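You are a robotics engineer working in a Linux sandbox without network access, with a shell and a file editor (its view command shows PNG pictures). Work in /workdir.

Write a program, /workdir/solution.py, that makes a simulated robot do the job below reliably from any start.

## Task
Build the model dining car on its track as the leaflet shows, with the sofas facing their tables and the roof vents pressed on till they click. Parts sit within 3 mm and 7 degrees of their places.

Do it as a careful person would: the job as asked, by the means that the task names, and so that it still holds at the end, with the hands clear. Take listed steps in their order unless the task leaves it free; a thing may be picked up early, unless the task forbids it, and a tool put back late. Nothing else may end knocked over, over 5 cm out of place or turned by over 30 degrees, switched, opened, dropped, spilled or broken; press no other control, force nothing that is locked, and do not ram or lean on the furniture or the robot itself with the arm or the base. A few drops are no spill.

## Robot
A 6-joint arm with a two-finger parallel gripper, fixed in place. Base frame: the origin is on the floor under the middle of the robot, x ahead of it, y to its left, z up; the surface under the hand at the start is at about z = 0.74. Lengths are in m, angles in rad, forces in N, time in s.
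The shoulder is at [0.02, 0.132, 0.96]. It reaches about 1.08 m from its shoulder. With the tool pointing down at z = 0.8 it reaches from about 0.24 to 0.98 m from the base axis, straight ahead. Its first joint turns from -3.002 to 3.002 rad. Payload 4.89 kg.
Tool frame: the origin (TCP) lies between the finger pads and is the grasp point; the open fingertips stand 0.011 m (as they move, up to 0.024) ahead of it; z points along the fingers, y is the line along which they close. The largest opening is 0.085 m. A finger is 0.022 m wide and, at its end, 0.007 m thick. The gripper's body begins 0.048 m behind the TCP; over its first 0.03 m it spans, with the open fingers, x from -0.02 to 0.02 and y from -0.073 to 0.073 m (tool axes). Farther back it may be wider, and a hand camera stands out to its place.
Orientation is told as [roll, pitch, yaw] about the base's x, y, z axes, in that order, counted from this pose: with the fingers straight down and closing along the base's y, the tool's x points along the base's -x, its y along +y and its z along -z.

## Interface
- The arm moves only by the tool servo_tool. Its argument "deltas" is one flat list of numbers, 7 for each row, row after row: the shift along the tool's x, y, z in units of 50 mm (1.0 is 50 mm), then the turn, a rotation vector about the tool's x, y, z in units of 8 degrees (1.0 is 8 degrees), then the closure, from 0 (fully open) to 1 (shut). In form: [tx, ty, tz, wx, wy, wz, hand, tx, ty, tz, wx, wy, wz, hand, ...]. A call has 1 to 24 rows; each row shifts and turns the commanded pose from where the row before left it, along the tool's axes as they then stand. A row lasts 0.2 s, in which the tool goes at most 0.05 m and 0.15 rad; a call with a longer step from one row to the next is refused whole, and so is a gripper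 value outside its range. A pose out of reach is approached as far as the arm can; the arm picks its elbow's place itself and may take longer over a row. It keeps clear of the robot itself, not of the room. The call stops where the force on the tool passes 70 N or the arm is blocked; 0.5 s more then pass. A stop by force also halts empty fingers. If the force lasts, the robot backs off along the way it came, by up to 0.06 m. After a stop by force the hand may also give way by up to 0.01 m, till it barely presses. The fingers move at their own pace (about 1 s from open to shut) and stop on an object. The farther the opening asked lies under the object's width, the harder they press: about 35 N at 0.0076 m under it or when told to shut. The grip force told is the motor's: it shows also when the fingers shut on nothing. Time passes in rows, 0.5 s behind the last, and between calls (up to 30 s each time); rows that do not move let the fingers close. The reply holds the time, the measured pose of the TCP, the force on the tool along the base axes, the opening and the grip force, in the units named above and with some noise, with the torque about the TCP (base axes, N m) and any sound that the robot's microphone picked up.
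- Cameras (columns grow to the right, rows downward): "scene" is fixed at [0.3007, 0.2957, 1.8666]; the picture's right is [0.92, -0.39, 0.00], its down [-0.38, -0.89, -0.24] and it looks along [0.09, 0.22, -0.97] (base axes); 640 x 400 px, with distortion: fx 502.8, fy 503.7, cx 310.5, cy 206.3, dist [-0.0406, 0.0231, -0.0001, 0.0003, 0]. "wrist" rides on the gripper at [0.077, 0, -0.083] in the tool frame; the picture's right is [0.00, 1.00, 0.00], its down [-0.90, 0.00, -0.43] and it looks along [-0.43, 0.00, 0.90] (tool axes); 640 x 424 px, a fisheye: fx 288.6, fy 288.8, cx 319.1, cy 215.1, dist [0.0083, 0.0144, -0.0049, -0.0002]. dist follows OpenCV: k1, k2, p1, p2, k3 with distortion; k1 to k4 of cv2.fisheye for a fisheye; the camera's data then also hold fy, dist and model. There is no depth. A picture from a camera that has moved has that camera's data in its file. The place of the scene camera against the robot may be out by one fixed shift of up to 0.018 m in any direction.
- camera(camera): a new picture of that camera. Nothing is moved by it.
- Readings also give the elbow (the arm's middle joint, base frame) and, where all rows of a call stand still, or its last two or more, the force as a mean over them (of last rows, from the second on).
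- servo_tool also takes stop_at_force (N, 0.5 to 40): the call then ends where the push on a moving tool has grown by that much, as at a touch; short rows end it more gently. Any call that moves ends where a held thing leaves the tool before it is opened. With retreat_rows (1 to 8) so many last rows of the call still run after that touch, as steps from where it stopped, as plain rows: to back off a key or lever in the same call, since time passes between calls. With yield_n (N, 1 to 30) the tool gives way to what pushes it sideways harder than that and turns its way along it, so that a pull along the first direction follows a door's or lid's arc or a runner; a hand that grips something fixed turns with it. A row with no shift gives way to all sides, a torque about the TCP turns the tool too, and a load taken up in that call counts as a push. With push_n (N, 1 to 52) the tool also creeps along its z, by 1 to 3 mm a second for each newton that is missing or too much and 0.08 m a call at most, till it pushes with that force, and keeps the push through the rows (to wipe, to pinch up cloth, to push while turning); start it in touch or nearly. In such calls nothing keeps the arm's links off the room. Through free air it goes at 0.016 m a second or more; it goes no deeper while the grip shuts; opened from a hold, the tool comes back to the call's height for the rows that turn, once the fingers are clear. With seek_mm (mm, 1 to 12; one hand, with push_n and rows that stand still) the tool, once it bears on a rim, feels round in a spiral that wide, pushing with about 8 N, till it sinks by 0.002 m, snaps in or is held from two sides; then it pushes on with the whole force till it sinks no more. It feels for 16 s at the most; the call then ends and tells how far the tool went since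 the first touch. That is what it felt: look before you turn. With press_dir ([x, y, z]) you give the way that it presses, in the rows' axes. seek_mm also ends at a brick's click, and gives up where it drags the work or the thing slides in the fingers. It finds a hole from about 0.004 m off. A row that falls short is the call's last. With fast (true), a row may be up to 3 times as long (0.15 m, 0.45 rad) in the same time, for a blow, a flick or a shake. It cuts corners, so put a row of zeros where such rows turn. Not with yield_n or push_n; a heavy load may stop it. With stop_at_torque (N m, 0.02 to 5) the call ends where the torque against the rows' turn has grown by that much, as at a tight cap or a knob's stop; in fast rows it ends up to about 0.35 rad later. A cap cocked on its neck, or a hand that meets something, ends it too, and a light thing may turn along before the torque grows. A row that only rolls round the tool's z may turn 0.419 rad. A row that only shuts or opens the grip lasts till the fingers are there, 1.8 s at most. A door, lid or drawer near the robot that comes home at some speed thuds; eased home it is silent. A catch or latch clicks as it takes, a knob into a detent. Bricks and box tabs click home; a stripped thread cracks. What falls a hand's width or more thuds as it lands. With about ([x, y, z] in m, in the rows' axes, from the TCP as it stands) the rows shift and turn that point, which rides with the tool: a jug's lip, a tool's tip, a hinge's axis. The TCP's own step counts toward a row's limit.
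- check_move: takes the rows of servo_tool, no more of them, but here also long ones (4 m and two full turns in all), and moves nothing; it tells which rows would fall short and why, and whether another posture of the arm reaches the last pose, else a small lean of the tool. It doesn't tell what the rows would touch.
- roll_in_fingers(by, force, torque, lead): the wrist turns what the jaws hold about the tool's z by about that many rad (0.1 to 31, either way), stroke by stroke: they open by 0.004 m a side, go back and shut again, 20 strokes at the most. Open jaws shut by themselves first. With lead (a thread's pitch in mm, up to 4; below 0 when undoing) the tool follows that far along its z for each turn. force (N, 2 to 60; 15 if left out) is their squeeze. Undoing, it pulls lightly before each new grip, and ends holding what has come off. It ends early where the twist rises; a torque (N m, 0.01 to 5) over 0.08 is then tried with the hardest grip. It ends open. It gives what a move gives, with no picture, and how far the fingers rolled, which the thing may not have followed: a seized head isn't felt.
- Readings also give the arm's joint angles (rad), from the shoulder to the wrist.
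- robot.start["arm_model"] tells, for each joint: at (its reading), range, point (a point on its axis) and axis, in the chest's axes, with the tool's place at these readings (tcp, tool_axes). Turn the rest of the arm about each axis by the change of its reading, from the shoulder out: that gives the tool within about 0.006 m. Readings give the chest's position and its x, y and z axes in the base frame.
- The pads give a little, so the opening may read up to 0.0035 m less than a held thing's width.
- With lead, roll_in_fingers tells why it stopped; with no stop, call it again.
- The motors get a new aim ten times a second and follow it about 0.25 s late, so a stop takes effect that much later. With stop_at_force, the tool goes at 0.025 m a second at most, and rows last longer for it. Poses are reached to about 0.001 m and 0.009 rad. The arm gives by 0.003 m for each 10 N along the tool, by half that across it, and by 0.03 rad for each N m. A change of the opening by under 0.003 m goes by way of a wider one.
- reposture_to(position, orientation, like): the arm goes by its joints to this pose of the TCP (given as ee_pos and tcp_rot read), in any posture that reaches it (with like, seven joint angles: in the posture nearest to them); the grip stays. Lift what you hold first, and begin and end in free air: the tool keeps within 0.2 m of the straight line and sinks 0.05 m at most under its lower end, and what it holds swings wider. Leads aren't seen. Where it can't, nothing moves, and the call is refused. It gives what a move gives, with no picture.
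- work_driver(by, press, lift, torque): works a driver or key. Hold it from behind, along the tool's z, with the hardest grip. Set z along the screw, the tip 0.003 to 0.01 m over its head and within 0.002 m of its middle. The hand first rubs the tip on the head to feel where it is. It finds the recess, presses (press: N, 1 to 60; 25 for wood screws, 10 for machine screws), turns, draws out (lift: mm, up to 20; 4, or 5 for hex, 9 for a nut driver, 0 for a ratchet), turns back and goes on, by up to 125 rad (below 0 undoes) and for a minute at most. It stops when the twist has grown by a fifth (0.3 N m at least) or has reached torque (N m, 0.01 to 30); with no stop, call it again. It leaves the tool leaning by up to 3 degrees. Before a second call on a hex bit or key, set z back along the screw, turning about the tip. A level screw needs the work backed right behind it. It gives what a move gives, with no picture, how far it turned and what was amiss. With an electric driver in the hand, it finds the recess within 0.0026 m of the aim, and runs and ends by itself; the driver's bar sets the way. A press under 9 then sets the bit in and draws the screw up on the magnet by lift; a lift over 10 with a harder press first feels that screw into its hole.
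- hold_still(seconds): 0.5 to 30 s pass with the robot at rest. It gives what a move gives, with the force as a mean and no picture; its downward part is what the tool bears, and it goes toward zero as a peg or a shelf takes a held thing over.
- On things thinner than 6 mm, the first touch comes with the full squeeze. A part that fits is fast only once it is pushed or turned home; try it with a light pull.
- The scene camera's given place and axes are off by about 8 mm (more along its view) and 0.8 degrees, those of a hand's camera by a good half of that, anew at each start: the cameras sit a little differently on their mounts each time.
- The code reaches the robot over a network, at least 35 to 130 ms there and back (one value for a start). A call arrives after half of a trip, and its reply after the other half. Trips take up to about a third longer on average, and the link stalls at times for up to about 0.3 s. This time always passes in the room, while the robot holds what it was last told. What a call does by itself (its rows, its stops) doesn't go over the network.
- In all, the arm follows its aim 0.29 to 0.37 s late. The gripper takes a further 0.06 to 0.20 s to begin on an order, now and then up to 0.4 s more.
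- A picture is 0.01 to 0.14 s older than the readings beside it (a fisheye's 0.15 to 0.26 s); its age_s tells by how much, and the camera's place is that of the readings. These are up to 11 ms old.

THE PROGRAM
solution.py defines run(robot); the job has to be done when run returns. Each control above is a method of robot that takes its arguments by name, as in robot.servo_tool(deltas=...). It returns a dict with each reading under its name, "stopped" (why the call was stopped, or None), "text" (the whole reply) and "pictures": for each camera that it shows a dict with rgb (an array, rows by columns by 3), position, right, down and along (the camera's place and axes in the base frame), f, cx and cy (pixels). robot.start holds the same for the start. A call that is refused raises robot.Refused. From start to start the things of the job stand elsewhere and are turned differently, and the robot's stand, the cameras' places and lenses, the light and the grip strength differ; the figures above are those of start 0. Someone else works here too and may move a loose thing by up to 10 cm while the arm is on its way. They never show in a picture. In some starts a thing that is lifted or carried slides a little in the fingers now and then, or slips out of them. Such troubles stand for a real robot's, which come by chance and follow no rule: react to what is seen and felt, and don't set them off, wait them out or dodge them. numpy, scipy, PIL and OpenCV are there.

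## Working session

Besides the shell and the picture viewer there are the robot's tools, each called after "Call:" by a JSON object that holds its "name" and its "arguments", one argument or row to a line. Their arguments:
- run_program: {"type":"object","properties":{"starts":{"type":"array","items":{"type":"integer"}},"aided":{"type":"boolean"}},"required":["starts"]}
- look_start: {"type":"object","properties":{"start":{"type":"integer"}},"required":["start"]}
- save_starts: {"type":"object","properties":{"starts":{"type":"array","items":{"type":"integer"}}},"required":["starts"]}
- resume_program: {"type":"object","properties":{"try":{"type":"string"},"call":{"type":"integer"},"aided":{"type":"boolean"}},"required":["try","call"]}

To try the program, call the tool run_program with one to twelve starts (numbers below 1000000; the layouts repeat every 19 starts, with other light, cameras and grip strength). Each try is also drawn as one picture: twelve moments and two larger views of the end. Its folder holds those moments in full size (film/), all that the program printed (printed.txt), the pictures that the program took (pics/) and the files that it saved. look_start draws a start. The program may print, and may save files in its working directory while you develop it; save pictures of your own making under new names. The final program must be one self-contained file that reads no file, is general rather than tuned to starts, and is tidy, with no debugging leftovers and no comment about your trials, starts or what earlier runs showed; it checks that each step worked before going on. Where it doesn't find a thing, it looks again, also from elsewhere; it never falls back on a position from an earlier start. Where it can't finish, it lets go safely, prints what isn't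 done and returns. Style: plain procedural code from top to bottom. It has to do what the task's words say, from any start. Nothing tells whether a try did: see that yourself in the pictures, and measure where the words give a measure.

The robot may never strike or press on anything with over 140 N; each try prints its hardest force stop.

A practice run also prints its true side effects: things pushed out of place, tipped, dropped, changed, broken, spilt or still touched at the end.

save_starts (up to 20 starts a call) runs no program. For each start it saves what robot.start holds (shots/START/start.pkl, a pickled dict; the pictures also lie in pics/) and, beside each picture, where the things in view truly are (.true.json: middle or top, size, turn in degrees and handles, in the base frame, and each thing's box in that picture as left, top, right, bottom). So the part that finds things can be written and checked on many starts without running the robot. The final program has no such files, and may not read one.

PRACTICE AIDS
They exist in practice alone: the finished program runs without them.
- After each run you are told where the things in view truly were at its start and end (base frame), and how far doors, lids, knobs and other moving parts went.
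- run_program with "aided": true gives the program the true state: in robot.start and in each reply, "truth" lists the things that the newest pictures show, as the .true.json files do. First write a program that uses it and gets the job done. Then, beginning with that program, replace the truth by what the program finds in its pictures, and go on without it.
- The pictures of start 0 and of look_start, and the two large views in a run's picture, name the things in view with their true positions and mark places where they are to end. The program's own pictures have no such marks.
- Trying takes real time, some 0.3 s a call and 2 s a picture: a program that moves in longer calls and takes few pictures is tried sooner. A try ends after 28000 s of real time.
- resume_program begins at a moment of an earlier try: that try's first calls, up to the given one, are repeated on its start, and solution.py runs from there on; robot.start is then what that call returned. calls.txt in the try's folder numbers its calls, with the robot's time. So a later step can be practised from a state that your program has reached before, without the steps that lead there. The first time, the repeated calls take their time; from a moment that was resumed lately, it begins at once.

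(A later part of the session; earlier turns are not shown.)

Call:
{"name": "run_program", "arguments": {
  "starts": [2,3,5,6,7,8,9,10,11,12,13,15],
  "aided": true
}}

```text
start 2: the program ran to its end; ended at 232 s after 120 calls; force stops 0; side effects: none; picture: runs/016_start2/film.png
truly, at the start (base frame, m): bogie middle [0.165, 0.49, 0.755], turned -39.0 degrees; bogie middle [0.614, 0.292, 0.755], turned 72.0 degrees; carriage floor middle [0.324, 0.359, 0.781], turned -45.0 degrees; model sofa middle [0.269, 0.597, 0.754], turned -166.0 degrees; model sofa middle [0.124, 0.817, 0.754], turned -69.0 degrees; model sofa middle [0.672, -0.03, 0.754], turned -12.0 degrees; model sofa middle [0.602, 0.145, 0.754], turned 23.0 degrees; model table middle [0.484, 0.705, 0.75], turned -96.0 degrees; model table middle [0.074, 0.574, 0.75], turned -9.0 degrees; model counter middle [0.181, 0.566, 0.759], turned -176.0 degrees; carriage end middle [0.672, 0.225, 0.765], turned 52.0 degrees; carriage end middle [0.49, 0.163, 0.765], turned 73.0 degrees; window wall middle [0.277, 0.721, 0.771], turned -43.0 degrees; window wall middle [0.311, 0.758, 0.771], turned -43.0 degrees; carriage roof middle [0.525, 0.527, 0.748], turned -33.0 degrees; roof vent middle [0.643, 0.377, 0.747], turned 78.0 degrees
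truly, at the end (base frame, m): bogie middle [0.356, 0.514, 0.776], turned 136.0 degrees; bogie middle [0.515, 0.356, 0.776], turned 135.0 degrees; carriage floor middle [0.377, 0.384, 0.781], turned 135.0 degrees; model sofa middle [0.269, 0.597, 0.754], turned -166.0 degrees; model sofa middle [0.124, 0.817, 0.754], turned -69.0 degrees; model sofa middle [0.672, -0.03, 0.754], turned -12.0 degrees; model table middle [0.484, 0.705, 0.75], turned -96.0 degrees; model table middle [0.074, 0.574, 0.75], turned -9.0 degrees; model counter middle [0.181, 0.566, 0.759], turned -176.0 degrees; carriage end middle [0.672, 0.225, 0.765], turned 52.0 degrees; carriage end middle [0.49, 0.163, 0.765], turned 73.0 degrees; window wall middle [0.277, 0.721, 0.771], turned -43.0 degrees; window wall middle [0.311, 0.758, 0.771], turned -43.0 degrees; carriage roof middle [0.525, 0.527, 0.748], turned -33.0 degrees; roof vent middle [0.643, 0.377, 0.747], turned 78.0 degrees; roof vent middle [0.689, 0.36, 0.747], turned 88.0 degrees
Not finished: the arm could not get to where it had to go. Not in place: floor, counter, table, table, sofa, sofa, sofa, sofa, end, end, wall, wall, roof, vent, vent

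start 3: the program ran to its end; ended at 978 s after 531 calls; force stops 0; side effects: none; picture: runs/016_start3/film.png
truly, at the start (base frame, m): bogie middle [0.603, 0.471, 0.755], turned 18.0 degrees; bogie middle [0.523, -0.096, 0.755], turned -34.0 degrees; carriage floor middle [0.555, 0.14, 0.781], turned -96.0 degrees; model sofa middle [0.494, 0.484, 0.754], turned -31.0 degrees; model sofa middle [0.658, 0.629, 0.754], turned -92.0 degrees; model sofa middle [0.537, -0.304, 0.754], turned 85.0 degrees; model sofa middle [0.495, -0.23, 0.754], turned -104.0 degrees; model table middle [0.704, 0.411, 0.75], turned -143.0 degrees; model table middle [0.505, 0.614, 0.75], turned 87.0 degrees; model counter middle [0.576, 0.622, 0.759], turned -84.0 degrees; carriage end middle [0.554, -0.2, 0.765], turned -17.0 degrees; carriage end middle [0.711, -0.142, 0.765], turned 7.0 degrees; window wall middle [0.788, 0.433, 0.771], turned -90.0 degrees; window wall middle [0.838, 0.433, 0.771], turned -90.0 degrees; carriage roof middle [0.759, 0.091, 0.748], turned -89.0 degrees; roof vent middle [0.666, -0.243, 0.747], turned 128.0 degrees
truly, at the end (base frame, m): bogie middle [0.665, 0.261, 0.776], turned -90.0 degrees; carriage floor middle [0.665, 0.149, 0.824], turned 90.0 degrees; model sofa middle [0.665, 0.194, 0.807], turned -90.0 degrees; model sofa middle [0.664, 0.246, 0.807], turned 90.0 degrees; model sofa middle [0.666, 0.051, 0.807], turned -90.0 degrees; model table middle [0.665, 0.077, 0.803], turned -90.0 degrees; model table middle [0.665, 0.221, 0.803], turned -90.0 degrees; carriage end middle [0.665, 0.288, 0.818], turned 90.0 degrees; carriage end middle [0.666, 0.009, 0.818], turned -90.0 degrees; window wall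 middle [0.788, 0.433, 0.771], turned -90.0 degrees; window wall middle [0.838, 0.433, 0.771], turned -90.0 degrees; carriage roof middle [0.759, 0.091, 0.748], turned -89.0 degrees; roof vent middle [0.666, -0.243, 0.747], turned 128.0 degrees; roof vent middle [0.792, -0.125, 0.747], turned -77.0 degrees; slotted rack middle [0.813, 0.433, 0.75], turned -90.0 degrees; track plinth middle [0.665, 0.15, 0.756], turned -90.0 degrees
Not finished: the wall could not be picked up. Not in place: wall, wall, roof, vent, vent

start 5: the program ran to its end; ended at 356 s after 225 calls; force stops 0; side effects: none; picture: runs/016_start5/film.png
truly, at the start (base frame, m): bogie middle [0.203, 0.705, 0.755], turned 166.0 degrees; bogie middle [0.664, 0.283, 0.755], turned 64.0 degrees; carriage floor middle [0.311, 0.449, 0.781], turned 148.0 degrees; model sofa middle [0.065, 0.73, 0.754], turned 52.0 degrees; model sofa middle [0.008, 0.707, 0.754], turned -94.0 degrees; model sofa middle [0.589, 0.359, 0.754], turned -92.0 degrees; model sofa middle [0.772, 0.19, 0.754], turned -174.0 degrees; model table middle [0.398, 0.87, 0.75], turned -32.0 degrees; model table middle [0.121, 0.749, 0.75], turned 53.0 degrees; model counter middle [0.168, 0.646, 0.759], turned 52.0 degrees; carriage end middle [0.695, 0.385, 0.765], turned -76.0 degrees; carriage end middle [0.527, 0.209, 0.765], turned 84.0 degrees; window wall middle [0.234, 0.834, 0.771], turned -49.0 degrees; window wall middle [0.272, 0.867, 0.771], turned -49.0 degrees; carriage roof middle [0.518, 0.585, 0.748], turned -44.0 degrees; roof vent middle [0.589, 0.621, 0.747], turned -35.0 degrees
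truly, at the end (base frame, m): carriage floor middle [0.4, 0.54, 0.824], turned 135.0 degrees; model sofa middle [0.065, 0.73, 0.754], turned 52.0 degrees; model sofa middle [0.008, 0.707, 0.754], turned -94.0 degrees; model sofa middle [0.589, 0.359, 0.754], turned -92.0 degrees; model sofa middle [0.772, 0.19, 0.754], turned -174.0 degrees; model table middle [0.442, 0.918, 0.75], turned -30.0 degrees; model table middle [0.451, 0.49, 0.803], turned 135.0 degrees; model counter middle [0.4, 0.54, 0.812], turned -45.0 degrees; carriage end middle [0.695, 0.385, 0.765], turned -76.0 degrees; carriage end middle [0.527, 0.209, 0.765], turned 84.0 degrees; window wall middle [0.234, 0.834, 0.771], turned -49.0 degrees; window wall middle [0.272, 0.867, 0.771], turned -49.0 degrees; carriage roof middle [0.518, 0.585, 0.748], turned -44.0 degrees; roof vent middle [0.589, 0.621, 0.747], turned -35.0 degrees; roof vent middle [0.578, 0.415, 0.747], turned -1.0 degrees; slotted rack middle [0.253, 0.851, 0.75], turned -49.0 degrees
Not finished: the table could not be picked up. Not in place: table, sofa, sofa, sofa, sofa, end, end, wall, wall, roof, vent, vent

start 6: the program ran to its end; ended at 722 s after 406 calls; force stops 0; side effects: none; picture: runs/016_start6/film.png
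truly, at the start (base frame, m): bogie middle [0.139, 0.509, 0.755], turned -67.0 degrees; bogie middle [0.397, 0.172, 0.755], turned 51.0 degrees; carriage floor middle [0.289, 0.36, 0.781], turned -44.0 degrees; model sofa middle [0.236, 0.615, 0.754], turned -96.0 degrees; model sofa middle [0.171, 0.627, 0.754], turned -43.0 degrees; model sofa middle [0.508, 0.138, 0.754], turned -85.0 degrees; model sofa middle [0.682, 0.208, 0.754], turned -141.0 degrees; model table middle [0.171, 0.37, 0.75], turned -155.0 degrees; model table middle [-0.029, 0.576, 0.75], turned 128.0 degrees; model counter middle [0.143, 0.694, 0.759], turned -16.0 degrees; carriage end middle [0.598, 0.266, 0.765], turned -68.0 degrees; carriage end middle [0.622, 0.095, 0.765], turned 165.0 degrees; window wall middle [0.216, 0.757, 0.771], turned -44.0 degrees; window wall middle [0.251, 0.793, 0.771], turned -44.0 degrees; carriage roof middle [0.477, 0.504, 0.748], turned -38.0 degrees; roof vent middle [0.522, 0.225, 0.747], turned 61.0 degrees
truly, at the end (base frame, m): bogie middle [0.444, 0.356, 0.776], turned 135.0 degrees; carriage floor middle [0.364, 0.435, 0.824], turned -45.0 degrees; model sofa middle [0.397, 0.402, 0.807], turned 135.0 degrees; model sofa middle [0.332, 0.468, 0.807], turned -45.0 degrees; model sofa middle [0.434, 0.366, 0.807], turned -44.0 degrees; model sofa middle [0.295, 0.505, 0.807], turned 135.0 degrees; model table middle [0.416, 0.384, 0.803], turned -45.0 degrees; model table middle [0.314, 0.486, 0.803], turned -45.0 degrees; model counter middle [0.365, 0.435, 0.812], turned -45.0 degrees; carriage end middle [0.463, 0.336, 0.818], turned -45.0 degrees; carriage end middle [0.654, 0.162, 0.754], turned -15.0 degrees; window wall middle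 [0.216, 0.757, 0.771], turned -44.0 degrees; window wall middle [0.251, 0.793, 0.771], turned -44.0 degrees; carriage roof middle [0.477, 0.504, 0.748], turned -38.0 degrees; roof vent middle [0.522, 0.225, 0.747], turned 61.0 degrees; roof vent middle [0.315, 0.25, 0.747], turned -122.0 degrees
Not finished: the arm could not get to where it had to go. Not in place: end, wall, wall, roof, vent, vent

start 7: the program ran to its end; ended at 872 s after 506 calls; force stops 0; side effects: none; picture: runs/016_start7/film.png
truly, at the start (base frame, m): bogie middle [0.154, 0.586, 0.755], turned -92.0 degrees; bogie middle [0.511, 0.247, 0.755], turned 162.0 degrees; carriage floor middle [0.35, 0.421, 0.781], turned -45.0 degrees; model sofa middle [0.246, 0.668, 0.754], turned -71.0 degrees; model sofa middle [0.029, 0.713, 0.754], turned -76.0 degrees; model sofa middle [0.382, 0.302, 0.754], turned 35.0 degrees; model sofa middle [0.63, 0.134, 0.754], turned -124.0 degrees; model table middle [0.399, 0.876, 0.75], turned -84.0 degrees; model table middle [0.305, 0.948, 0.75], turned -21.0 degrees; model counter middle [0.399, 0.664, 0.759], turned 161.0 degrees; carriage end middle [0.593, 0.333, 0.765], turned -93.0 degrees; carriage end middle [0.83, 0.435, 0.765], turned 95.0 degrees; window wall middle [0.251, 0.797, 0.771], turned -45.0 degrees; window wall middle [0.286, 0.832, 0.771], turned -45.0 degrees; carriage roof middle [0.596, 0.53, 0.748], turned 129.0 degrees; roof vent middle [0.698, 0.279, 0.747], turned 37.0 degrees
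truly, at the end (base frame, m): bogie middle [0.355, 0.585, 0.776], turned 135.0 degrees; carriage floor middle [0.434, 0.505, 0.824], turned -45.0 degrees; model sofa middle [0.401, 0.538, 0.807], turned -45.0 degrees; model sofa middle [0.365, 0.574, 0.807], turned 135.0 degrees; model sofa middle [0.467, 0.473, 0.807], turned 135.0 degrees; model sofa middle [0.504, 0.435, 0.807], turned -45.0 degrees; model table middle [0.485, 0.454, 0.803], turned -45.0 degrees; model table middle [0.383, 0.555, 0.803], turned 135.0 degrees; model counter middle [0.434, 0.504, 0.812], turned 135.0 degrees; carriage end middle [0.532, 0.406, 0.818], turned -45.0 degrees; carriage end middle [0.335, 0.603, 0.818], turned 135.0 degrees; window wall middle [0.251, 0.797, 0.771], turned -45.0 degrees; window wall middle [0.286, 0.832, 0.771], turned -45.0 degrees; carriage roof middle [0.596, 0.53, 0.748], turned 129.0 degrees; roof vent middle [0.698, 0.279, 0.747], turned 37.0 degrees; roof vent middle [0.764, 0.242, 0.747], turned 136.0 degrees
Not finished: the wall could not be picked up. Not in place: wall, wall, roof, vent, vent

start 8: the program ran to its end; ended at 240 s after 126 calls; force stops 0; side effects: none; picture: runs/016_start8/film.png
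truly, at the start (base frame, m): bogie middle [0.334, 0.638, 0.755], turned 154.0 degrees; bogie middle [0.664, 0.175, 0.755], turned 60.0 degrees; carriage floor middle [0.442, 0.37, 0.781], turned -48.0 degrees; model sofa middle [0.153, 0.8, 0.754], turned 116.0 degrees; model sofa middle [0.288, 0.763, 0.754], turned -143.0 degrees; model sofa middle [0.916, 0.35, 0.754], turned -16.0 degrees; model sofa middle [0.753, 0.33, 0.754], turned 64.0 degrees; model table middle [0.204, 0.623, 0.75], turned 168.0 degrees; model table middle [0.165, 0.584, 0.75], turned 53.0 degrees; model counter middle [0.281, 0.483, 0.759], turned -122.0 degrees; carriage end middle [0.79, 0.205, 0.765], turned -106.0 degrees; carriage end middle [0.837, 0.385, 0.765], turned 169.0 degrees; window wall middle [0.363, 0.802, 0.771], turned -42.0 degrees; window wall middle [0.396, 0.839, 0.771], turned -42.0 degrees; carriage roof middle [0.656, 0.535, 0.748], turned -46.0 degrees; roof vent middle [0.718, 0.125, 0.747], turned 105.0 degrees
truly, at the end (base frame, m): bogie middle [0.462, 0.549, 0.776], turned 136.0 degrees; bogie middle [0.62, 0.391, 0.776], turned 134.0 degrees; carriage floor middle [0.601, 0.525, 0.788], turned -45.0 degrees; model sofa middle [0.153, 0.8, 0.754], turned 116.0 degrees; model sofa middle [0.288, 0.763, 0.754], turned -143.0 degrees; model sofa middle [0.916, 0.35, 0.754], turned -16.0 degrees; model sofa middle [0.753, 0.33, 0.754], turned 64.0 degrees; model table middle [0.204, 0.623, 0.75], turned 168.0 degrees; model table middle [0.165, 0.584, 0.75], turned 53.0 degrees; model counter middle [0.281, 0.483, 0.759], turned -122.0 degrees; carriage end middle [0.79, 0.205, 0.765], turned -106.0 degrees; carriage end middle [0.837, 0.385, 0.765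], turned 169.0 degrees; window wall middle [0.363, 0.802, 0.771], turned -42.0 degrees; window wall middle [0.396, 0.839, 0.771], turned -42.0 degrees; carriage roof middle [0.656, 0.536, 0.748], turned -46.0 degrees; roof vent middle [0.718, 0.125, 0.747], turned 105.0 degrees
Not finished: the arm could not get to where it had to go. Not in place: floor, counter, table, table, sofa, sofa, sofa, sofa, end, end, wall, wall, roof, vent, vent

start 9: the program ran to its end; ended at 925 s after 518 calls; force stops 0; side effects: car side1 is still touched; picture: runs/016_start9/film.png
truly, at the start (base frame, m): bogie middle [0.131, 0.547, 0.755], turned -155.0 degrees; bogie middle [0.628, 0.101, 0.755], turned 68.0 degrees; carriage floor middle [0.326, 0.291, 0.781], turned -43.0 degrees; model sofa middle [0.172, 0.485, 0.754], turned 77.0 degrees; model sofa middle [0.094, 0.747, 0.754], turned 50.0 degrees; model sofa middle [0.747, 0.28, 0.754], turned -4.0 degrees; model sofa middle [0.369, 0.363, 0.754], turned -88.0 degrees; model table middle [0.022, 0.63, 0.75], turned -80.0 degrees; model table middle [0.299, 0.446, 0.75], turned 102.0 degrees; model counter middle [0.356, 0.839, 0.759], turned 58.0 degrees; carriage end middle [0.841, 0.404, 0.765], turned -138.0 degrees; carriage end middle [0.717, 0.218, 0.765], turned -167.0 degrees; window wall middle [0.265, 0.727, 0.771], turned -43.0 degrees; window wall middle [0.299, 0.764, 0.771], turned -43.0 degrees; carriage roof middle [0.558, 0.466, 0.748], turned -43.0 degrees; roof vent middle [0.502, 0.113, 0.747], turned 104.0 degrees
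truly, at the end (base frame, m): bogie middle [0.355, 0.514, 0.776], turned 135.0 degrees; carriage floor middle [0.434, 0.435, 0.824], turned -45.0 degrees; model sofa middle [0.401, 0.468, 0.807], turned -45.0 degrees; model sofa middle [0.364, 0.505, 0.807], turned 134.0 degrees; model sofa middle [0.503, 0.365, 0.807], turned -45.0 degrees; model sofa middle [0.466, 0.403, 0.807], turned 134.0 degrees; model table middle [0.383, 0.487, 0.803], turned 135.0 degrees; model table middle [0.484, 0.384, 0.803], turned 135.0 degrees; model counter middle [0.434, 0.435, 0.812], turned 135.0 degrees; carriage end middle [0.336, 0.535, 0.818], turned 133.0 degrees; carriage end middle [0.532, 0.337, 0.818], turned -44.0 degrees; window wall middle [0.45, 0.452, 0.818], turned 135.0 degrees; window wall middle [0.417, 0.419, 0.894], turned 135.0 degrees; carriage roof middle [0.558, 0.466, 0.748], turned -43.0 degrees; roof vent middle [0.502, 0.113, 0.747], turned 104.0 degrees; roof vent middle [0.558, 0.075, 0.747], turned 10.0 degrees
Not finished: the wall would not go in. Not in place: wall, roof, vent, vent

start 10: the program ran to its end; ended at 853 s after 482 calls; force stops 0; side effects: car side0 is still touched; picture: runs/016_start10/film.png
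truly, at the start (base frame, m): bogie middle [0.152, 0.445, 0.755], turned -53.0 degrees; bogie middle [0.539, 0.109, 0.755], turned -107.0 degrees; carriage floor middle [0.346, 0.302, 0.781], turned -50.0 degrees; model sofa middle [0.12, 0.644, 0.754], turned 82.0 degrees; model sofa middle [0.057, 0.492, 0.754], turned 4.0 degrees; model sofa middle [0.668, 0.01, 0.754], turned 133.0 degrees; model sofa middle [0.735, 0.238, 0.754], turned -65.0 degrees; model table middle [0.16, 0.585, 0.75], turned 77.0 degrees; model table middle [0.298, 0.238, 0.75], turned 51.0 degrees; model counter middle [0.061, 0.576, 0.759], turned 130.0 degrees; carriage end middle [0.655, 0.078, 0.765], turned 168.0 degrees; carriage end middle [0.678, 0.304, 0.765], turned 78.0 degrees; window wall middle [0.212, 0.722, 0.771], turned -41.0 degrees; window wall middle [0.245, 0.759, 0.771], turned -41.0 degrees; carriage roof middle [0.441, 0.513, 0.748], turned -46.0 degrees; roof vent middle [0.573, 0.375, 0.747], turned -151.0 degrees
truly, at the end (base frame, m): bogie middle [0.479, 0.32, 0.776], turned -45.0 degrees; carriage floor middle [0.4, 0.398, 0.824], turned -45.0 degrees; model sofa middle [0.331, 0.467, 0.807], turned 135.0 degrees; model sofa middle [0.367, 0.431, 0.807], turned -45.0 degrees; model sofa middle [0.469, 0.329, 0.807], turned -45.0 degrees; model sofa middle [0.432, 0.365, 0.807], turned 135.0 degrees; model table middle [0.349, 0.449, 0.803], turned -45.0 degrees; model table middle [0.45, 0.347, 0.803], turned 135.0 degrees; model counter middle [0.4, 0.398, 0.812], turned 135.0 degrees; carriage end middle [0.301, 0.497, 0.818], turned 134.0 degrees; carriage end middle [0.499, 0.3, 0.818], turned -44.0 degrees; window wall middle [0.381, 0.384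, 0.886], turned -45.0 degrees; window wall middle [0.245, 0.759, 0.771], turned -41.0 degrees; carriage roof middle [0.441, 0.513, 0.748], turned -46.0 degrees; roof vent middle [0.573, 0.375, 0.747], turned -151.0 degrees; roof vent middle [0.446, 0.108, 0.747], turned 100.0 degrees
Not finished: the wall would not go in. Not in place: wall, wall, roof, vent, vent

start 11: the program ran to its end; ended at 961 s after 535 calls; force stops 0; side effects: none; picture: runs/016_start11/film.png
truly, at the start (base frame, m): bogie middle [-0.013, 0.617, 0.755], turned 167.0 degrees; bogie middle [0.429, 0.19, 0.755], turned -57.0 degrees; carriage floor middle [0.252, 0.407, 0.781], turned -48.0 degrees; model sofa middle [0.106, 0.671, 0.754], turned 94.0 degrees; model sofa middle [0.186, 0.628, 0.754], turned 116.0 degrees; model sofa middle [0.706, 0.232, 0.754], turned -93.0 degrees; model sofa middle [0.621, 0.079, 0.754], turned 73.0 degrees; model table middle [0.385, 0.792, 0.75], turned 159.0 degrees; model table middle [0.115, 0.578, 0.75], turned 49.0 degrees; model counter middle [0.145, 0.405, 0.759], turned -101.0 degrees; carriage end middle [0.631, 0.259, 0.765], turned 62.0 degrees; carriage end middle [0.522, 0.14, 0.765], turned -31.0 degrees; window wall middle [0.198, 0.734, 0.771], turned -48.0 degrees; window wall middle [0.235, 0.767, 0.771], turned -48.0 degrees; carriage roof middle [0.517, 0.463, 0.748], turned -51.0 degrees; roof vent middle [0.472, 0.089, 0.747], turned -162.0 degrees
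truly, at the end (base frame, m): bogie middle [0.285, 0.514, 0.776], turned -45.0 degrees; carriage floor middle [0.364, 0.435, 0.824], turned -45.0 degrees; model sofa middle [0.332, 0.468, 0.807], turned -45.0 degrees; model sofa middle [0.396, 0.403, 0.807], turned 134.0 degrees; model sofa middle [0.433, 0.366, 0.807], turned -45.0 degrees; model table middle [0.415, 0.385, 0.803], turned -45.0 degrees; model table middle [0.314, 0.487, 0.803], turned -46.0 degrees; model counter middle [0.365, 0.435, 0.812], turned -45.0 degrees; carriage end middle [0.266, 0.535, 0.818], turned 135.0 degrees; carriage end middle [0.462, 0.336, 0.818], turned -46.0 degrees; window wall middle [0.198, 0.734, 0.771], turned -48.0 degrees; window wall middle [0.235, 0.767, 0.771], turned -48.0 degrees; carriage roof middle [0.517, 0.463, 0.748], turned -51.0 degrees; roof vent middle [0.472, 0.089, 0.747], turned -162.0 degrees; roof vent middle [0.5, 0.059, 0.747], turned 8.0 degrees; slotted rack middle [0.217, 0.75, 0.75], turned -48.0 degrees
Not finished: the wall could not be picked up. Not in place: wall, wall, roof, vent, vent

start 12: the program ran to its end; ended at 293 s after 172 calls; force stops 0; side effects: car table1 is still touched; picture: runs/016_start12/film.png
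truly, at the start (base frame, m): bogie middle [0.179, 0.637, 0.755], turned -41.0 degrees; bogie middle [0.488, 0.336, 0.755], turned -126.0 degrees; carriage floor middle [0.354, 0.51, 0.781], turned -50.0 degrees; model sofa middle [0.288, 0.759, 0.754], turned 34.0 degrees; model sofa middle [0.19, 0.731, 0.754], turned -173.0 degrees; model sofa middle [0.333, 0.433, 0.754], turned 50.0 degrees; model sofa middle [0.701, 0.396, 0.754], turned 126.0 degrees; model table middle [0.184, 0.831, 0.75], turned -9.0 degrees; model table middle [0.499, 0.882, 0.75], turned 33.0 degrees; model counter middle [0.228, 0.504, 0.759], turned 76.0 degrees; carriage end middle [0.62, 0.396, 0.765], turned -26.0 degrees; carriage end middle [0.738, 0.226, 0.765], turned -165.0 degrees; window wall middle [0.286, 0.849, 0.771], turned -45.0 degrees; window wall middle [0.322, 0.884, 0.771], turned -45.0 degrees; carriage roof middle [0.601, 0.595, 0.748], turned 139.0 degrees; roof vent middle [0.601, 0.266, 0.747], turned 31.0 degrees
truly, at the end (base frame, m): carriage floor middle [0.435, 0.577, 0.824], turned -45.0 degrees; model sofa middle [0.288, 0.759, 0.754], turned 34.0 degrees; model sofa middle [0.19, 0.731, 0.754], turned -173.0 degrees; model sofa middle [0.701, 0.396, 0.754], turned 126.0 degrees; model table middle [0.184, 0.831, 0.75], turned -9.0 degrees; model table middle [0.498, 0.881, 0.773], turned 33.0 degrees; carriage end middle [0.62, 0.396, 0.765], turned -26.0 degrees; carriage end middle [0.738, 0.226, 0.765], turned -165.0 degrees; window wall middle [0.286, 0.849, 0.771], turned -45.0 degrees; window wall middle [0.322, 0.884, 0.771], turned -45.0 degrees; carriage roof middle [0.601, 0.595, 0.748], turned 139.0 degrees; roof vent middle [0.601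, 0.266, 0.747], turned 31.0 degrees; roof vent middle [0.581, 0.303, 0.747], turned 17.0 degrees; slotted rack middle [0.304, 0.867, 0.75], turned -45.0 degrees; leaflet middle [0.735, 0.737, 0.873], turned -48.0 degrees; track plinth middle [0.435, 0.576, 0.756], turned -45.0 degrees
Not finished: the arm could not get to where it had to go. Not in place: table, table, sofa, sofa, sofa, sofa, end, end, wall, wall, roof, vent, vent

start 13: the program ran to its end; ended at 928 s after 526 calls; force stops 0; side effects: none; picture: runs/016_start13/film.png
truly, at the start (base frame, m): bogie middle [0.263, 0.636, 0.755], turned 112.0 degrees; bogie middle [0.785, 0.241, 0.755], turned 92.0 degrees; carriage floor middle [0.412, 0.435, 0.781], turned -45.0 degrees; model sofa middle [0.311, 0.43, 0.754], turned 11.0 degrees; model sofa middle [0.136, 0.728, 0.754], turned 80.0 degrees; model sofa middle [0.575, 0.213, 0.754], turned 112.0 degrees; model sofa middle [0.4, 0.35, 0.754], turned 35.0 degrees; model table middle [0.304, 0.709, 0.75], turned 108.0 degrees; model table middle [0.208, 0.548, 0.75], turned -154.0 degrees; model counter middle [0.168, 0.62, 0.759], turned 156.0 degrees; carriage end middle [0.826, 0.381, 0.765], turned -82.0 degrees; carriage end middle [0.702, 0.359, 0.765], turned -19.0 degrees; window wall middle [0.322, 0.799, 0.771], turned -47.0 degrees; window wall middle [0.359, 0.833, 0.771], turned -47.0 degrees; carriage roof middle [0.593, 0.577, 0.748], turned -42.0 degrees; roof vent middle [0.685, 0.232, 0.747], turned 31.0 degrees
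truly, at the end (base frame, m): carriage floor middle [0.506, 0.505, 0.824], turned 135.0 degrees; carriage end middle [0.605, 0.407, 0.818], turned -44.0 degrees; carriage end middle [0.407, 0.603, 0.818], turned 136.0 degrees; window wall middle [0.489, 0.489, 0.818], turned -45.0 degrees; carriage roof middle [0.506, 0.505, 0.85], turned 136.0 degrees; roof vent middle [0.604, 0.409, 0.866], turned 164.0 degrees; roof vent middle [0.408, 0.602, 0.866], turned 13.0 degrees; track plinth middle [0.506, 0.506, 0.756], turned -45.0 degrees; leaflet middle [0.634, 0.769, 0.873], turned -46.0 degrees

start 15: the program ran to its end; ended at 437 s after 318 calls; force stops 0; side effects: none; picture: runs/016_start15/film.png
truly, at the start (base frame, m): bogie middle [0.23, 0.574, 0.755], turned -25.0 degrees; bogie middle [0.89, 0.394, 0.755], turned -156.0 degrees; carriage floor middle [0.426, 0.398, 0.781], turned 120.0 degrees; model sofa middle [0.21, 0.728, 0.754], turned 111.0 degrees; model sofa middle [0.481, 0.946, 0.754], turned -75.0 degrees; model sofa middle [0.692, 0.236, 0.754], turned -55.0 degrees; model sofa middle [0.678, 0.085, 0.754], turned 174.0 degrees; model table middle [0.469, 0.725, 0.75], turned -152.0 degrees; model table middle [0.294, 0.635, 0.75], turned -112.0 degrees; model counter middle [0.331, 0.675, 0.759], turned 60.0 degrees; carriage end middle [0.572, 0.209, 0.765], turned -145.0 degrees; carriage end middle [0.744, 0.298, 0.765], turned -61.0 degrees; window wall middle [0.3, 0.81, 0.771], turned -37.0 degrees; window wall middle [0.33, 0.85, 0.771], turned -37.0 degrees; carriage roof middle [0.65, 0.558, 0.748], turned -45.0 degrees; roof vent middle [0.678, 0.365, 0.747], turned 92.0 degrees
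truly, at the end (base frame, m): carriage floor middle [0.506, 0.506, 0.824], turned 135.0 degrees; model sofa middle [0.481, 0.946, 0.754], turned -75.0 degrees; model sofa middle [0.692, 0.236, 0.754], turned -55.0 degrees; model sofa middle [0.678, 0.085, 0.754], turned 174.0 degrees; model table middle [0.556, 0.455, 0.803], turned -46.0 degrees; model counter middle [0.505, 0.506, 0.812], turned -45.0 degrees; carriage end middle [0.572, 0.209, 0.765], turned -145.0 degrees; carriage end middle [0.744, 0.298, 0.765], turned -61.0 degrees; window wall middle [0.3, 0.81, 0.771], turned -37.0 degrees; window wall middle [0.33, 0.85, 0.771], turned -37.0 degrees; carriage roof middle [0.65, 0.558, 0.748], turned -45.0 degrees; roof vent middle [0.678, 0.365, 0.747], turned 92.0 degrees; roof vent middle [0.656, 0.148, 0.747], turned 168.0 degrees; slotted rack middle [0.315, 0.83, 0.75], turned -37.0 degrees; leaflet middle [0.693, 0.778, 0.873], turned -47.0 degrees; track plinth middle [0.506, 0.506, 0.756], turned -45.0 degrees
Not finished: the sofa could not be picked up. Not in place: sofa, sofa, sofa, end, end, wall, wall, roof, vent, vent
```

```bash
cd /workdir; for s in 2 3 5 6 7 8 9 10 11 12 13 15; do echo "--- $s"; grep -h "DROP\|LIES\|left the tool\|check_move" runs/016_start$s/log.txt | grep -v check_move | cut -c1-250; python - $s <<'E'
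import re,sys
k=''
for l in open(f'/workdir/runs/016_start{sys.argv[1]}/log.txt'):
    if '=====' in l: k=' '.join(l.split()[4:6])
    m=re.search(r'in hand (p\d+) (\w+) (\[.*?\]).*TRUE d \[(.*?)\] tilt (\d+)',l)
    if m:
        d=[float(x) for x in m[4].split()]; e=[float(x) for x in m[3][1:-1].split()]
        if abs(d[2])>1.9 or abs(d[0])>1.8 or int(m[5])>1 or abs(e[2])>1 or m[2]=='False': print('  ',k,m[1],m[2],m[3],'true',d,m[5])
E
done
```

```text
--- 2
[101 192s] STOPPED stopped in row 8: the held thing left the tool; the commanded pose is now the measured one
[101 194s] DROP floor [432.78 434.98 813.51 131.49] track [-0.99 -1.82 73.2 ]
[110 210s] LIES {'name': 'carriage floor', 'centre': [0.377, 0.384, 0.781], 'size': [0.3, 0.058, 0.083], 'yaw': 135.0, 'tilt': 0, 'foot_top_z': [0.74, 0.823]}
   0 bogie p015 True [-0.01  0.17  0.   -0.1  -0.61  0.5 ] true [0.72, 0.65, 2.78] 0
   1 bogie p020 True [-0.19  0.17  0.01 -0.03 -0.1   0.46] true [-0.8, -0.31, 2.26] 0
--- 3
   0 bogie p014 True [ 0.32  0.12  0.02 -0.07  0.48 -0.  ] true [-0.86, -0.17, 2.92] 0
   1 bogie p022 True [-0.3   0.18  0.02 -0.11  0.57  1.45] true [1.04, 0.01, 3.05] 0
   6 sofa p050 True [ 0.16 -0.03  2.68  0.01  2.77 -0.02] true [-1.06, 0.24, 0.78] 0
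--- 5
   1 bogie p019 True [-0.13  0.12  0.01 -0.07  0.54  0.02] true [-0.61, -0.06, 2.45] 0
--- 6
[384 679s] STOPPED stopped in row 8: the held thing left the tool; the commanded pose is now the measured one
[384 682s] DROP end [606.22 120.53 888.35 -16.5 ] track [392.65 -53.42 147.9 ]
[393 696s] LIES {'name': 'carriage end', 'centre': [0.654, 0.162, 0.754], 'size': [0.029, 0.058, 0.05], 'yaw': -15.0, 'tilt': 90, 'foot_top_z': [0.74, 0.769]}
   0 bogie p017 True [-0.03  0.22  0.01  0.08  0.22 -0.07] true [-0.5, 0.01, 3.25] 0
   1 bogie p022 True [ 0.12  0.12  0.01  0.1   0.39 -1.1 ] true [0.87, -0.13, 2.39] 0
   6 sofa p049 True [-0.21  0.08  3.2   0.01 -1.55 -0.15] true [-0.29, 0.77, 3.95] 1
   9 sofa p064 True [-0.35  0.1   3.75 -0.01 -2.6  -0.12] true [-0.48, -0.28, 3.91] 0
--- 7
   0 bogie p015 True [ 0.07  0.14 -0.   -0.05 -0.71  0.51] true [0.64, 0.39, 2.23] 0
   1 bogie p020 True [-0.07  0.14  0.01 -0.13  0.62  0.98] true [-0.31, -0.27, 2.57] 0
--- 8
[108 199s] STOPPED stopped in row 11: the held thing left the tool; the commanded pose is now the measured one
[108 203s] DROP floor [540.78 470.66 803.68 -45.21] track [-0.01  0.65 63.4 ]
[116 218s] LIES {'name': 'carriage floor', 'centre': [0.601, 0.525, 0.788], 'size': [0.3, 0.058, 0.083], 'yaw': -45.0, 'tilt': 17, 'foot_top_z': [0.74, 0.837]}
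   0 bogie p016 True [ 0.05  0.22  0.    0.01 -0.27  0.12] true [0.21, -0.3, 2.13] 1
   1 bogie p021 True [-0.42  0.23  0.   -0.13  0.13  0.64] true [-0.52, 0.71, 2.07] 0
--- 9
   0 bogie p015 True [ 0.08  0.16  0.01 -0.03  0.34 -1.03] true [-0.57, -0.66, 3.15] 0
   1 bogie p020 True [-0.09  0.15  0.02  0.01  0.47  0.4 ] true [0.63, 0.18, 3.34] 0
   6 sofa p048 True [ 0.35 -0.02  3.97  0.08  7.25 -0.33] true [0.02, -0.64, 0.02] 0
   13 wall p088 True [ 0.71  0.05  6.04  0.58 16.7  -4.08] true [1.64, 0.19, 0.47] 0
   13 wall p089 True [-2.33 -0.13  0.    0.96 -0.81  5.24] true [-1.79, 0.13, -12.81] 11
   13 wall p090 True [-0.67 -0.01  0.    0.89 -0.53  0.91] true [0.49, -0.06, -12.91] 11
   13 wall p091 True [-0.08  0.01  0.    0.81 -0.55  0.28] true [0.39, -0.11, -12.91] 11
   13 wall p092 True [ -0.24  -0.29   8.56   0.12 -10.57   1.31] true [0.85, 0.61, -12.61] 11
   13 wall p093 True [-0.73 -0.06  0.   -0.21 -0.43  0.4 ] true [1.56, 0.72, -21.17] 10
--- 10
   0 bogie p015 True [-0.03  0.06  0.02  0.03  0.15 -0.45] true [0.07, 0.28, 2.63] 0
   1 bogie p023 True [ 0.04  0.16  0.02 -0.03  0.48  0.01] true [0.04, -0.29, 2.92] 0
   6 sofa p048 True [ 0.51 -0.    2.92  0.    8.81 -0.02] true [-0.39, 0.39, 0.22] 0
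   12 wall p081 True [-0.08  0.51  8.84 -0.23 -9.02  1.15] true [-3.52, 0.34, -6.85] 11
   12 wall p082 True [ 0.19  0.11 -0.   -0.03 -0.25 -1.36] true [-2.86, -0.4, -15.46] 11
   12 wall p083 True [ 0.11  0.03 -0.    0.   -0.24 -0.37] true [-3.61, 0.03, -15.39] 11
   12 wall p084 True [-0.02  0.04 -0.   -0.01 -0.16 -0.4 ] true [-3.32, 0.14, -15.78] 11
   12 wall p085 True [ 0.05  0.03 -0.    0.   -0.18 -0.07] true [-3.14, -0.13, -15.86] 11
--- 11
   0 bogie p023 True [-0.03  0.18  0.01  0.01  0.04 -0.06] true [1.08, -0.11, 3.29] 0
   1 bogie p028 True [-0.04  0.21  0.01 -0.06  0.56  0.48] true [-0.41, -0.02, 2.95] 0
--- 12
   0 bogie p014 True [-0.24  0.18 -0.   -0.13 -0.25  2.02] true [-0.35, -0.55, 2.24] 0
   1 bogie p019 True [-0.21  0.13  0.01  0.01  0.42  0.66] true [-0.6, 0.35, 3.3] 0
--- 13
   0 bogie p014 True [-0.33  0.21 -0.01 -0.05 -0.09 -0.97] true [0.13, -0.05, 2.18] 0
   0 bogie p015 True [-0.02  0.02 -0.    0.02  0.   -0.87] true [0.96, 0.15, 2.79] 0
   1 bogie p020 True [-0.37  0.17 -0.    0.04  0.1  -1.02] true [-0.77, -0.6, 2.58] 0
   4 table p035 True [-0.1   0.11  2.38  0.    2.61 -0.23] true [-0.49, -0.19, 0.28] 1
   7 sofa p050 True [-0.16  0.01  6.25  0.   -0.93 -0.07] true [0.6, 0.01, 3.81] 1
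   7 sofa p051 True [-0.01 -0.02  0.    0.03 -0.01 -0.08] true [0.44, 0.11, -2.12] 1
   10 end p066 True [ -0.31   0.31   2.81   0.23 -14.44  -2.07] true [-0.41, 0.15, 2.36] 1
   15 vent p096 True [-0.13  0.12  0.   -0.06 -0.02  0.  ] true [-457.31, -71.14, 136.15] 0
--- 15
   0 bogie p016 True [ 0.18  0.25  0.01 -0.11  0.39  1.32] true [0.04, 0.65, 3.66] 0
   1 bogie p021 True [-0.28  0.22  0.01 -0.06  0.53  0.92] true [0.05, -0.88, 3.39] 0
```

```bash
cd /workdir; f(){ grep -A$3 "step $2 " runs/016_start$1/log.txt | grep -v "car p\|^    [a-z]" | cut -c1-210; echo; }; f 3 12 9; f 7 12 8; f 11 12 8; f 9 13 15; f 10 12 11
```

```text
[414 757s] ===== step 12 wall (0, 23.55, 53, 0)
[426 781s] p080 [ 786.  431.  937. -151.] 0.8s
[428 781s] plan True 1.8s (array([791.69, 431.36, 746.6 ,  90.  ]), [90.0, 0.0], 4, 15, array([-33.  ,   0.  ,  59.19])) truth [788, 433, 771] yaw -90.0 tilt 0 foot 746
[432 791s] pick False gap 15.3 F [0.06 0.17 0.08] 
[444 816s] p084 [ 792.  430.  939. -152.] 1.2s
[446 816s] plan True 1.7s (array([791.36, 431.53, 746.6 ,  89.69]), [90.0, 0.0], 4, 15, array([-33.  ,   0.  ,  59.19])) truth [788, 433, 771] yaw -90.0 tilt 0 foot 746

[397 673s] ===== step 12 wall (0, 23.55, 53, 0)
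[410 700s] p080 [ 251.  798.  937. -107.] 1.7s
[412 700s] plan True 2.2s (array([253.26, 799.77, 746.18, 134.88]), [-225.0, 0.0], 4, 15, array([-33.  ,   0.  ,  59.19])) truth [251, 797, 771] yaw -45.0 tilt 0 foot 746
[416 710s] pick False gap 14.6 F [ 0.44 -0.11  0.07] 
[430 736s] p084 [ 254.  800.  937. -107.] 1.3s

[424 755s] ===== step 12 wall (0, 23.55, 53, 0)
[437 780s] p087 [ 197.  734.  938. -105.] 1.3s
[439 780s] plan True 1.8s (array([200.33, 736.33, 746.68, 132.08]), [-228.0, 0.0], 4, 15, array([-33.  ,   0.  ,  59.19])) truth [198, 734, 771] yaw -48.0 tilt 0 foot 746
[442 788s] pick False gap 15.0 F [-0.08  0.34 -0.13] 
[456 816s] p091 [ 200.  736.  938. -106.] 1.0s

[401 723s] ===== step 13 wall (0, -23.55, 53, 0)
[414 745s] p085 [ 299.  763.  937. -112.] 0.7s
[416 745s] plan True 1.3s (array([298.93, 763.51, 746.47, 137.33]), [-223.0, 0.0], 4, 15, array([-33.  ,   0.  ,  59.19])) truth [299, 764, 771] yaw -43.0 tilt 0 foot 746
[424 761s] pick True gap 4.2 F [-0.32 -0.03  0.36] [ 0.05  0.   -0.16  0.    0.    0.  ]
[425 761s]    ref p087 (array([ 0.09,  0.33,  0.  , -0.1 ,  0.01, -0.7 ]), np.float64(0.68)) (array([ -0.15,   0.2 ,   0.63, -10.07,  11.59,  -0.06]), np.float64(0.78))
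[428 772s] in hand p088 True [ 0.71  0.05  6.04  0.58 16.7  -4.08] free [ 0.71  0.04  8.04  5.96 34.27 -3.68] 0.82 gap 4.2 TRUE d [1.64 0.19 0.47] tilt 0
[429 774s] align 0 [-0.21  0.23 -0.51  4.38 -1.32  1.43]
[430 777s]      [ 1.21  0.24 46.69  4.38 -1.32  1.43] F [ 0.05  0.15 -0.54] M [-0.    0.03  0.02] 
[431 781s]      [ 1.32 -0.18 11.29  4.36 -7.32  1.44] F [0.07 0.5  1.6 ] M [0.02 0.01 0.01] stop
[432 782s]      [ 1.32 -0.18 11.29  4.36 -7.32  1.44] F [-0.14 -0.43 -0.4 ] M [0.03 0.03 0.  ] stop
[433 783s]      [ 1.25 -0.26 11.29  4.36 -7.32  1.44] F [0.14 0.   1.  ] M [ 0.04  0.01 -0.01] stop
[433 783s] lower -> 11.29
[435 786s] in hand p089 True [-2.33 -0.13  0.    0.96 -0.81  5.24] free [ -0.19   0.16  -0.16   7.66 -74.08   5.23] 0.73 gap 4.2 TRUE d [ -1.79   0.13 -12.81] tilt 11

[375 665s] ===== step 12 wall (0, 23.55, 53, 0)
[389 694s] p077 [ 212.  721.  938. -106.] 1.5s
[391 694s] plan True 2.2s (array([212.79, 721.76, 746.44, 138.65]), [-221.0, 0.0], 4, 15, array([-33.  ,   0.  ,  59.19])) truth [212, 722, 771] yaw -41.0 tilt 0 foot 746
[399 710s] pick True gap 4.0 F [-0.2  -0.19  0.17] [ 0.3   0.    0.57  0.   -1.99  0.  ]
[400 710s]    ref p079 (array([-0.88,  0.32,  0.  , -0.01, -0.05, -0.4 ]), np.float64(0.58)) (array([  0.69,   0.3 ,   2.79,  -1.53, -22.09,  -0.58]), np.float64(0.68))
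[402 716s] in hand p080 True [-0.01  0.17  0.   -0.04 -0.01  0.83] free [-1.45  0.28  4.26 -0.81 47.16 -0.65] 0.70 gap 4.0 TRUE d [-0.72  0.43  0.49] tilt 1
[409 727s] align 6 [ 0.26 -0.41 -0.3   3.04 -6.   -1.24]
[410 729s]      [ 0.44 -0.63 47.1   3.05 -8.99  0.77] F [-0.35  0.16  0.5 ] M [ 0.04 -0.11  0.05] 
[411 731s]      [ 1.12 -0.85 35.17  4.04 -5.   -1.24] F [0.99 0.85 0.  ] M [ 0.02  0.04 -0.01] stop
```

```bash
cd /workdir; f(){ grep -A$3 "step $2 " runs/016_start$1/log.txt | grep -v "car p\|^    [a-z]" | cut -c1-210; echo; }; f 5 5 22; f 12 4 12; f 15 7 16
```

```text
[182 300s] ===== step 5 table (-72, 0, 53, 0)
[184 302s] check_move  row 3 (row 3: joint 3 at its end (1 is at the shoulder); short by 0.087 m and 0.541 rad; no 
[188 309s] p039 [ 405.  902.  849. -156.] 1.5s
[189 309s] check_move  row 1, 2 (row 1: joint 3 at its end (1 is at the shoulder); short by 0.016 m and 0.192 rad; 
[189 309s] plan True 1.2s None truth [442, 918, 750] yaw -30.0 tilt 0 foot 740
[190 309s] check_move  row 1, 2 (row 1: joint 3 at its end (1 is at the shoulder); short by 0.016 m and 0.192 rad; 
[190 309s] plan False 4.7s None truth [442, 918, 750] yaw -30.0 tilt 0 foot 740
[192 316s] check_move  row 2 (row 2: joint 3 at its end (1 is at the shoulder); short by 0.038 m and 0.698 rad; no 
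[195 318s] p040 [ 407.  902.  849. -156.] 1.3s
[196 318s] check_move  row 1, 2 (row 1: joint 3 at its end (1 is at the shoulder); short by 0.015 m and 0.175 rad; 
[196 318s] plan True 1.2s None truth [442, 918, 750] yaw -30.0 tilt 0 foot 740
[197 318s] check_move  row 1, 2 (row 1: joint 3 at its end (1 is at the shoulder); short by 0.015 m and 0.175 rad; 
[197 318s] plan False 4.8s None truth [442, 918, 750] yaw -30.0 tilt 0 foot 740
[199 325s] check_move  row 2 (row 2: joint 3 at its end (1 is at the shoulder); short by 0.036 m and 0.698 rad; no 
[202 327s] p041 [ 406.  902.  848. -156.] 1.4s
[203 327s] check_move  row 1, 2 (row 1: joint 3 at its end (1 is at the shoulder); short by 0.015 m and 0.175 rad; 
[203 327s] plan True 1.1s None truth [442, 918, 750] yaw -30.0 tilt 0 foot 740
[204 327s] check_move  row 1, 2 (row 1: joint 3 at its end (1 is at the shoulder); short by 0.015 m and 0.175 rad; 
[204 327s] plan False 3.6s None truth [442, 918, 750] yaw -30.0 tilt 0 foot 740
[206 333s] check_move  row 2 (row 2: joint 3 at its end (1 is at the shoulder); short by 0.037 m and 0.698 rad; no 
[209 335s] p042 [ 406.  902.  848. -156.] 1.7s
[210 335s] check_move  row 1, 2 (row 1: joint 3 at its end (1 is at the shoulder); short by 0.016 m and 0.192 rad; 
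[210 335s] plan True 1.2s None truth [442, 918, 750] yaw -30.0 tilt 0 foot 740

[144 262s] ===== step 4 table (72, 0, 53, 0)
[146 264s] check_move  row 2 (row 2: joint 3 at its end (1 is at the shoulder); short by 0.072 m and 0.419 rad; no 
[147 264s] check_move  row 3 (row 3: joint 3 at its end (1 is at the shoulder); short by 0.073 m and 0.576 rad; no 
[148 264s] check_move  row 2 (row 2: joint 3 at its end (1 is at the shoulder); short by 0.073 m and 0.244 rad; no 
[149 264s] check_move  row 4 (row 4: joint 3 at its end (1 is at the shoulder); short by 0.072 m and 0.733 rad; no 
[150 264s] check_move  row 1 (row 1: joint 3 at its end (1 is at the shoulder); short by 0.072 m and 0.105 rad; no 
[154 272s] p032 [ 480.  846.  848. -119.] 1.4s
[155 272s] check_move  row 1 (row 1: joint 3 at its end (1 is at the shoulder); short by 0.044 m and 0.314 rad; no 
[156 272s] check_move  row 1 (row 1: joint 3 at its end (1 is at the shoulder); short by 0.042 m and 0.297 rad; no 
[156 272s] plan True 2.8s None truth [499, 882, 750] yaw 33.0 tilt 0 foot 740
[157 272s] check_move  row 1 (row 1: joint 3 at its end (1 is at the shoulder); short by 0.044 m and 0.314 rad; no 
[158 272s] check_move  row 1 (row 1: joint 3 at its end (1 is at the shoulder); short by 0.006 m and 0.035 rad; no 
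[160 272s] plan False 2.1s (array([498.79, 881.48, 740.43,  32.65]), [33.0, 14.0], 36, 47, array([-10.67,   0.  ,  31.93])) truth [499, 882, 750] yaw 33.0 tilt 0 foot 740

[228 391s] ===== step 7 sofa (98, 0, 53, 3.141592653589793)
[230 393s] check_move  row 2 (row 2: joint 3 at its end (1 is at the shoulder); short by 0.132 m and 0.157 rad; no 
[231 393s] check_move  row 2 (row 2: joint 3 at its end (1 is at the shoulder); short by 0.049 m and 0.14 rad; no c
[232 393s] check_move  row 2 (row 2: joint 3 at its end (1 is at the shoulder); short by 0.13 m and 0.175 rad; no c
[236 401s] p048 [ 452.  884.  832. -117.] 0.9s
[237 401s] check_move  row 2 (row 2: joint 3 at its end (1 is at the shoulder); short by 0.049 m and 0.506 rad; no 
[237 401s] plan True 1.3s None truth [481, 946, 754] yaw -75.0 tilt 0 foot 740
[238 401s] check_move  row 2 (row 2: joint 3 at its end (1 is at the shoulder); short by 0.049 m and 0.506 rad; no 
[239 401s] check_move  row 2 (row 2: joint 3 at its end (1 is at the shoulder); short by 0.037 m and 0.367 rad; no 
[240 401s] check_move  row 2 (row 2: joint 3 at its end (1 is at the shoulder); short by 0.022 m and 0.209 rad; no 
[241 401s] check_move  row 2, 3, 4 (row 2: joint 3 at its end (1 is at the shoulder); short by 0.02 m and 0.576 rad
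[242 401s] check_move  row 2, 3, 4, 5 (row 2: joint 3 at its end (1 is at the shoulder); short by 0.006 m and 0.157
[243 401s] check_move  row 2, 3, 4, 5 (row 2: joint 3 at its end (1 is at the shoulder); short by 0.006 m and 0.157
[243 401s] plan False 3.5s None truth [481, 946, 754] yaw -75.0 tilt 0 foot 740
[245 405s] check_move  row 2 (row 2: joint 3 at its end (1 is at the shoulder); short by 0.04 m and 0.524 rad; no c
[246 405s] check_move  row 2, 3 (row 2: joint 3 at its end (1 is at the shoulder); short by 0.012 m and 0.227 rad; 
[247 405s] check_move  row 2 (row 2: joint 3 at its end (1 is at the shoulder); short by 0.012 m and 0.157 rad; no 
```

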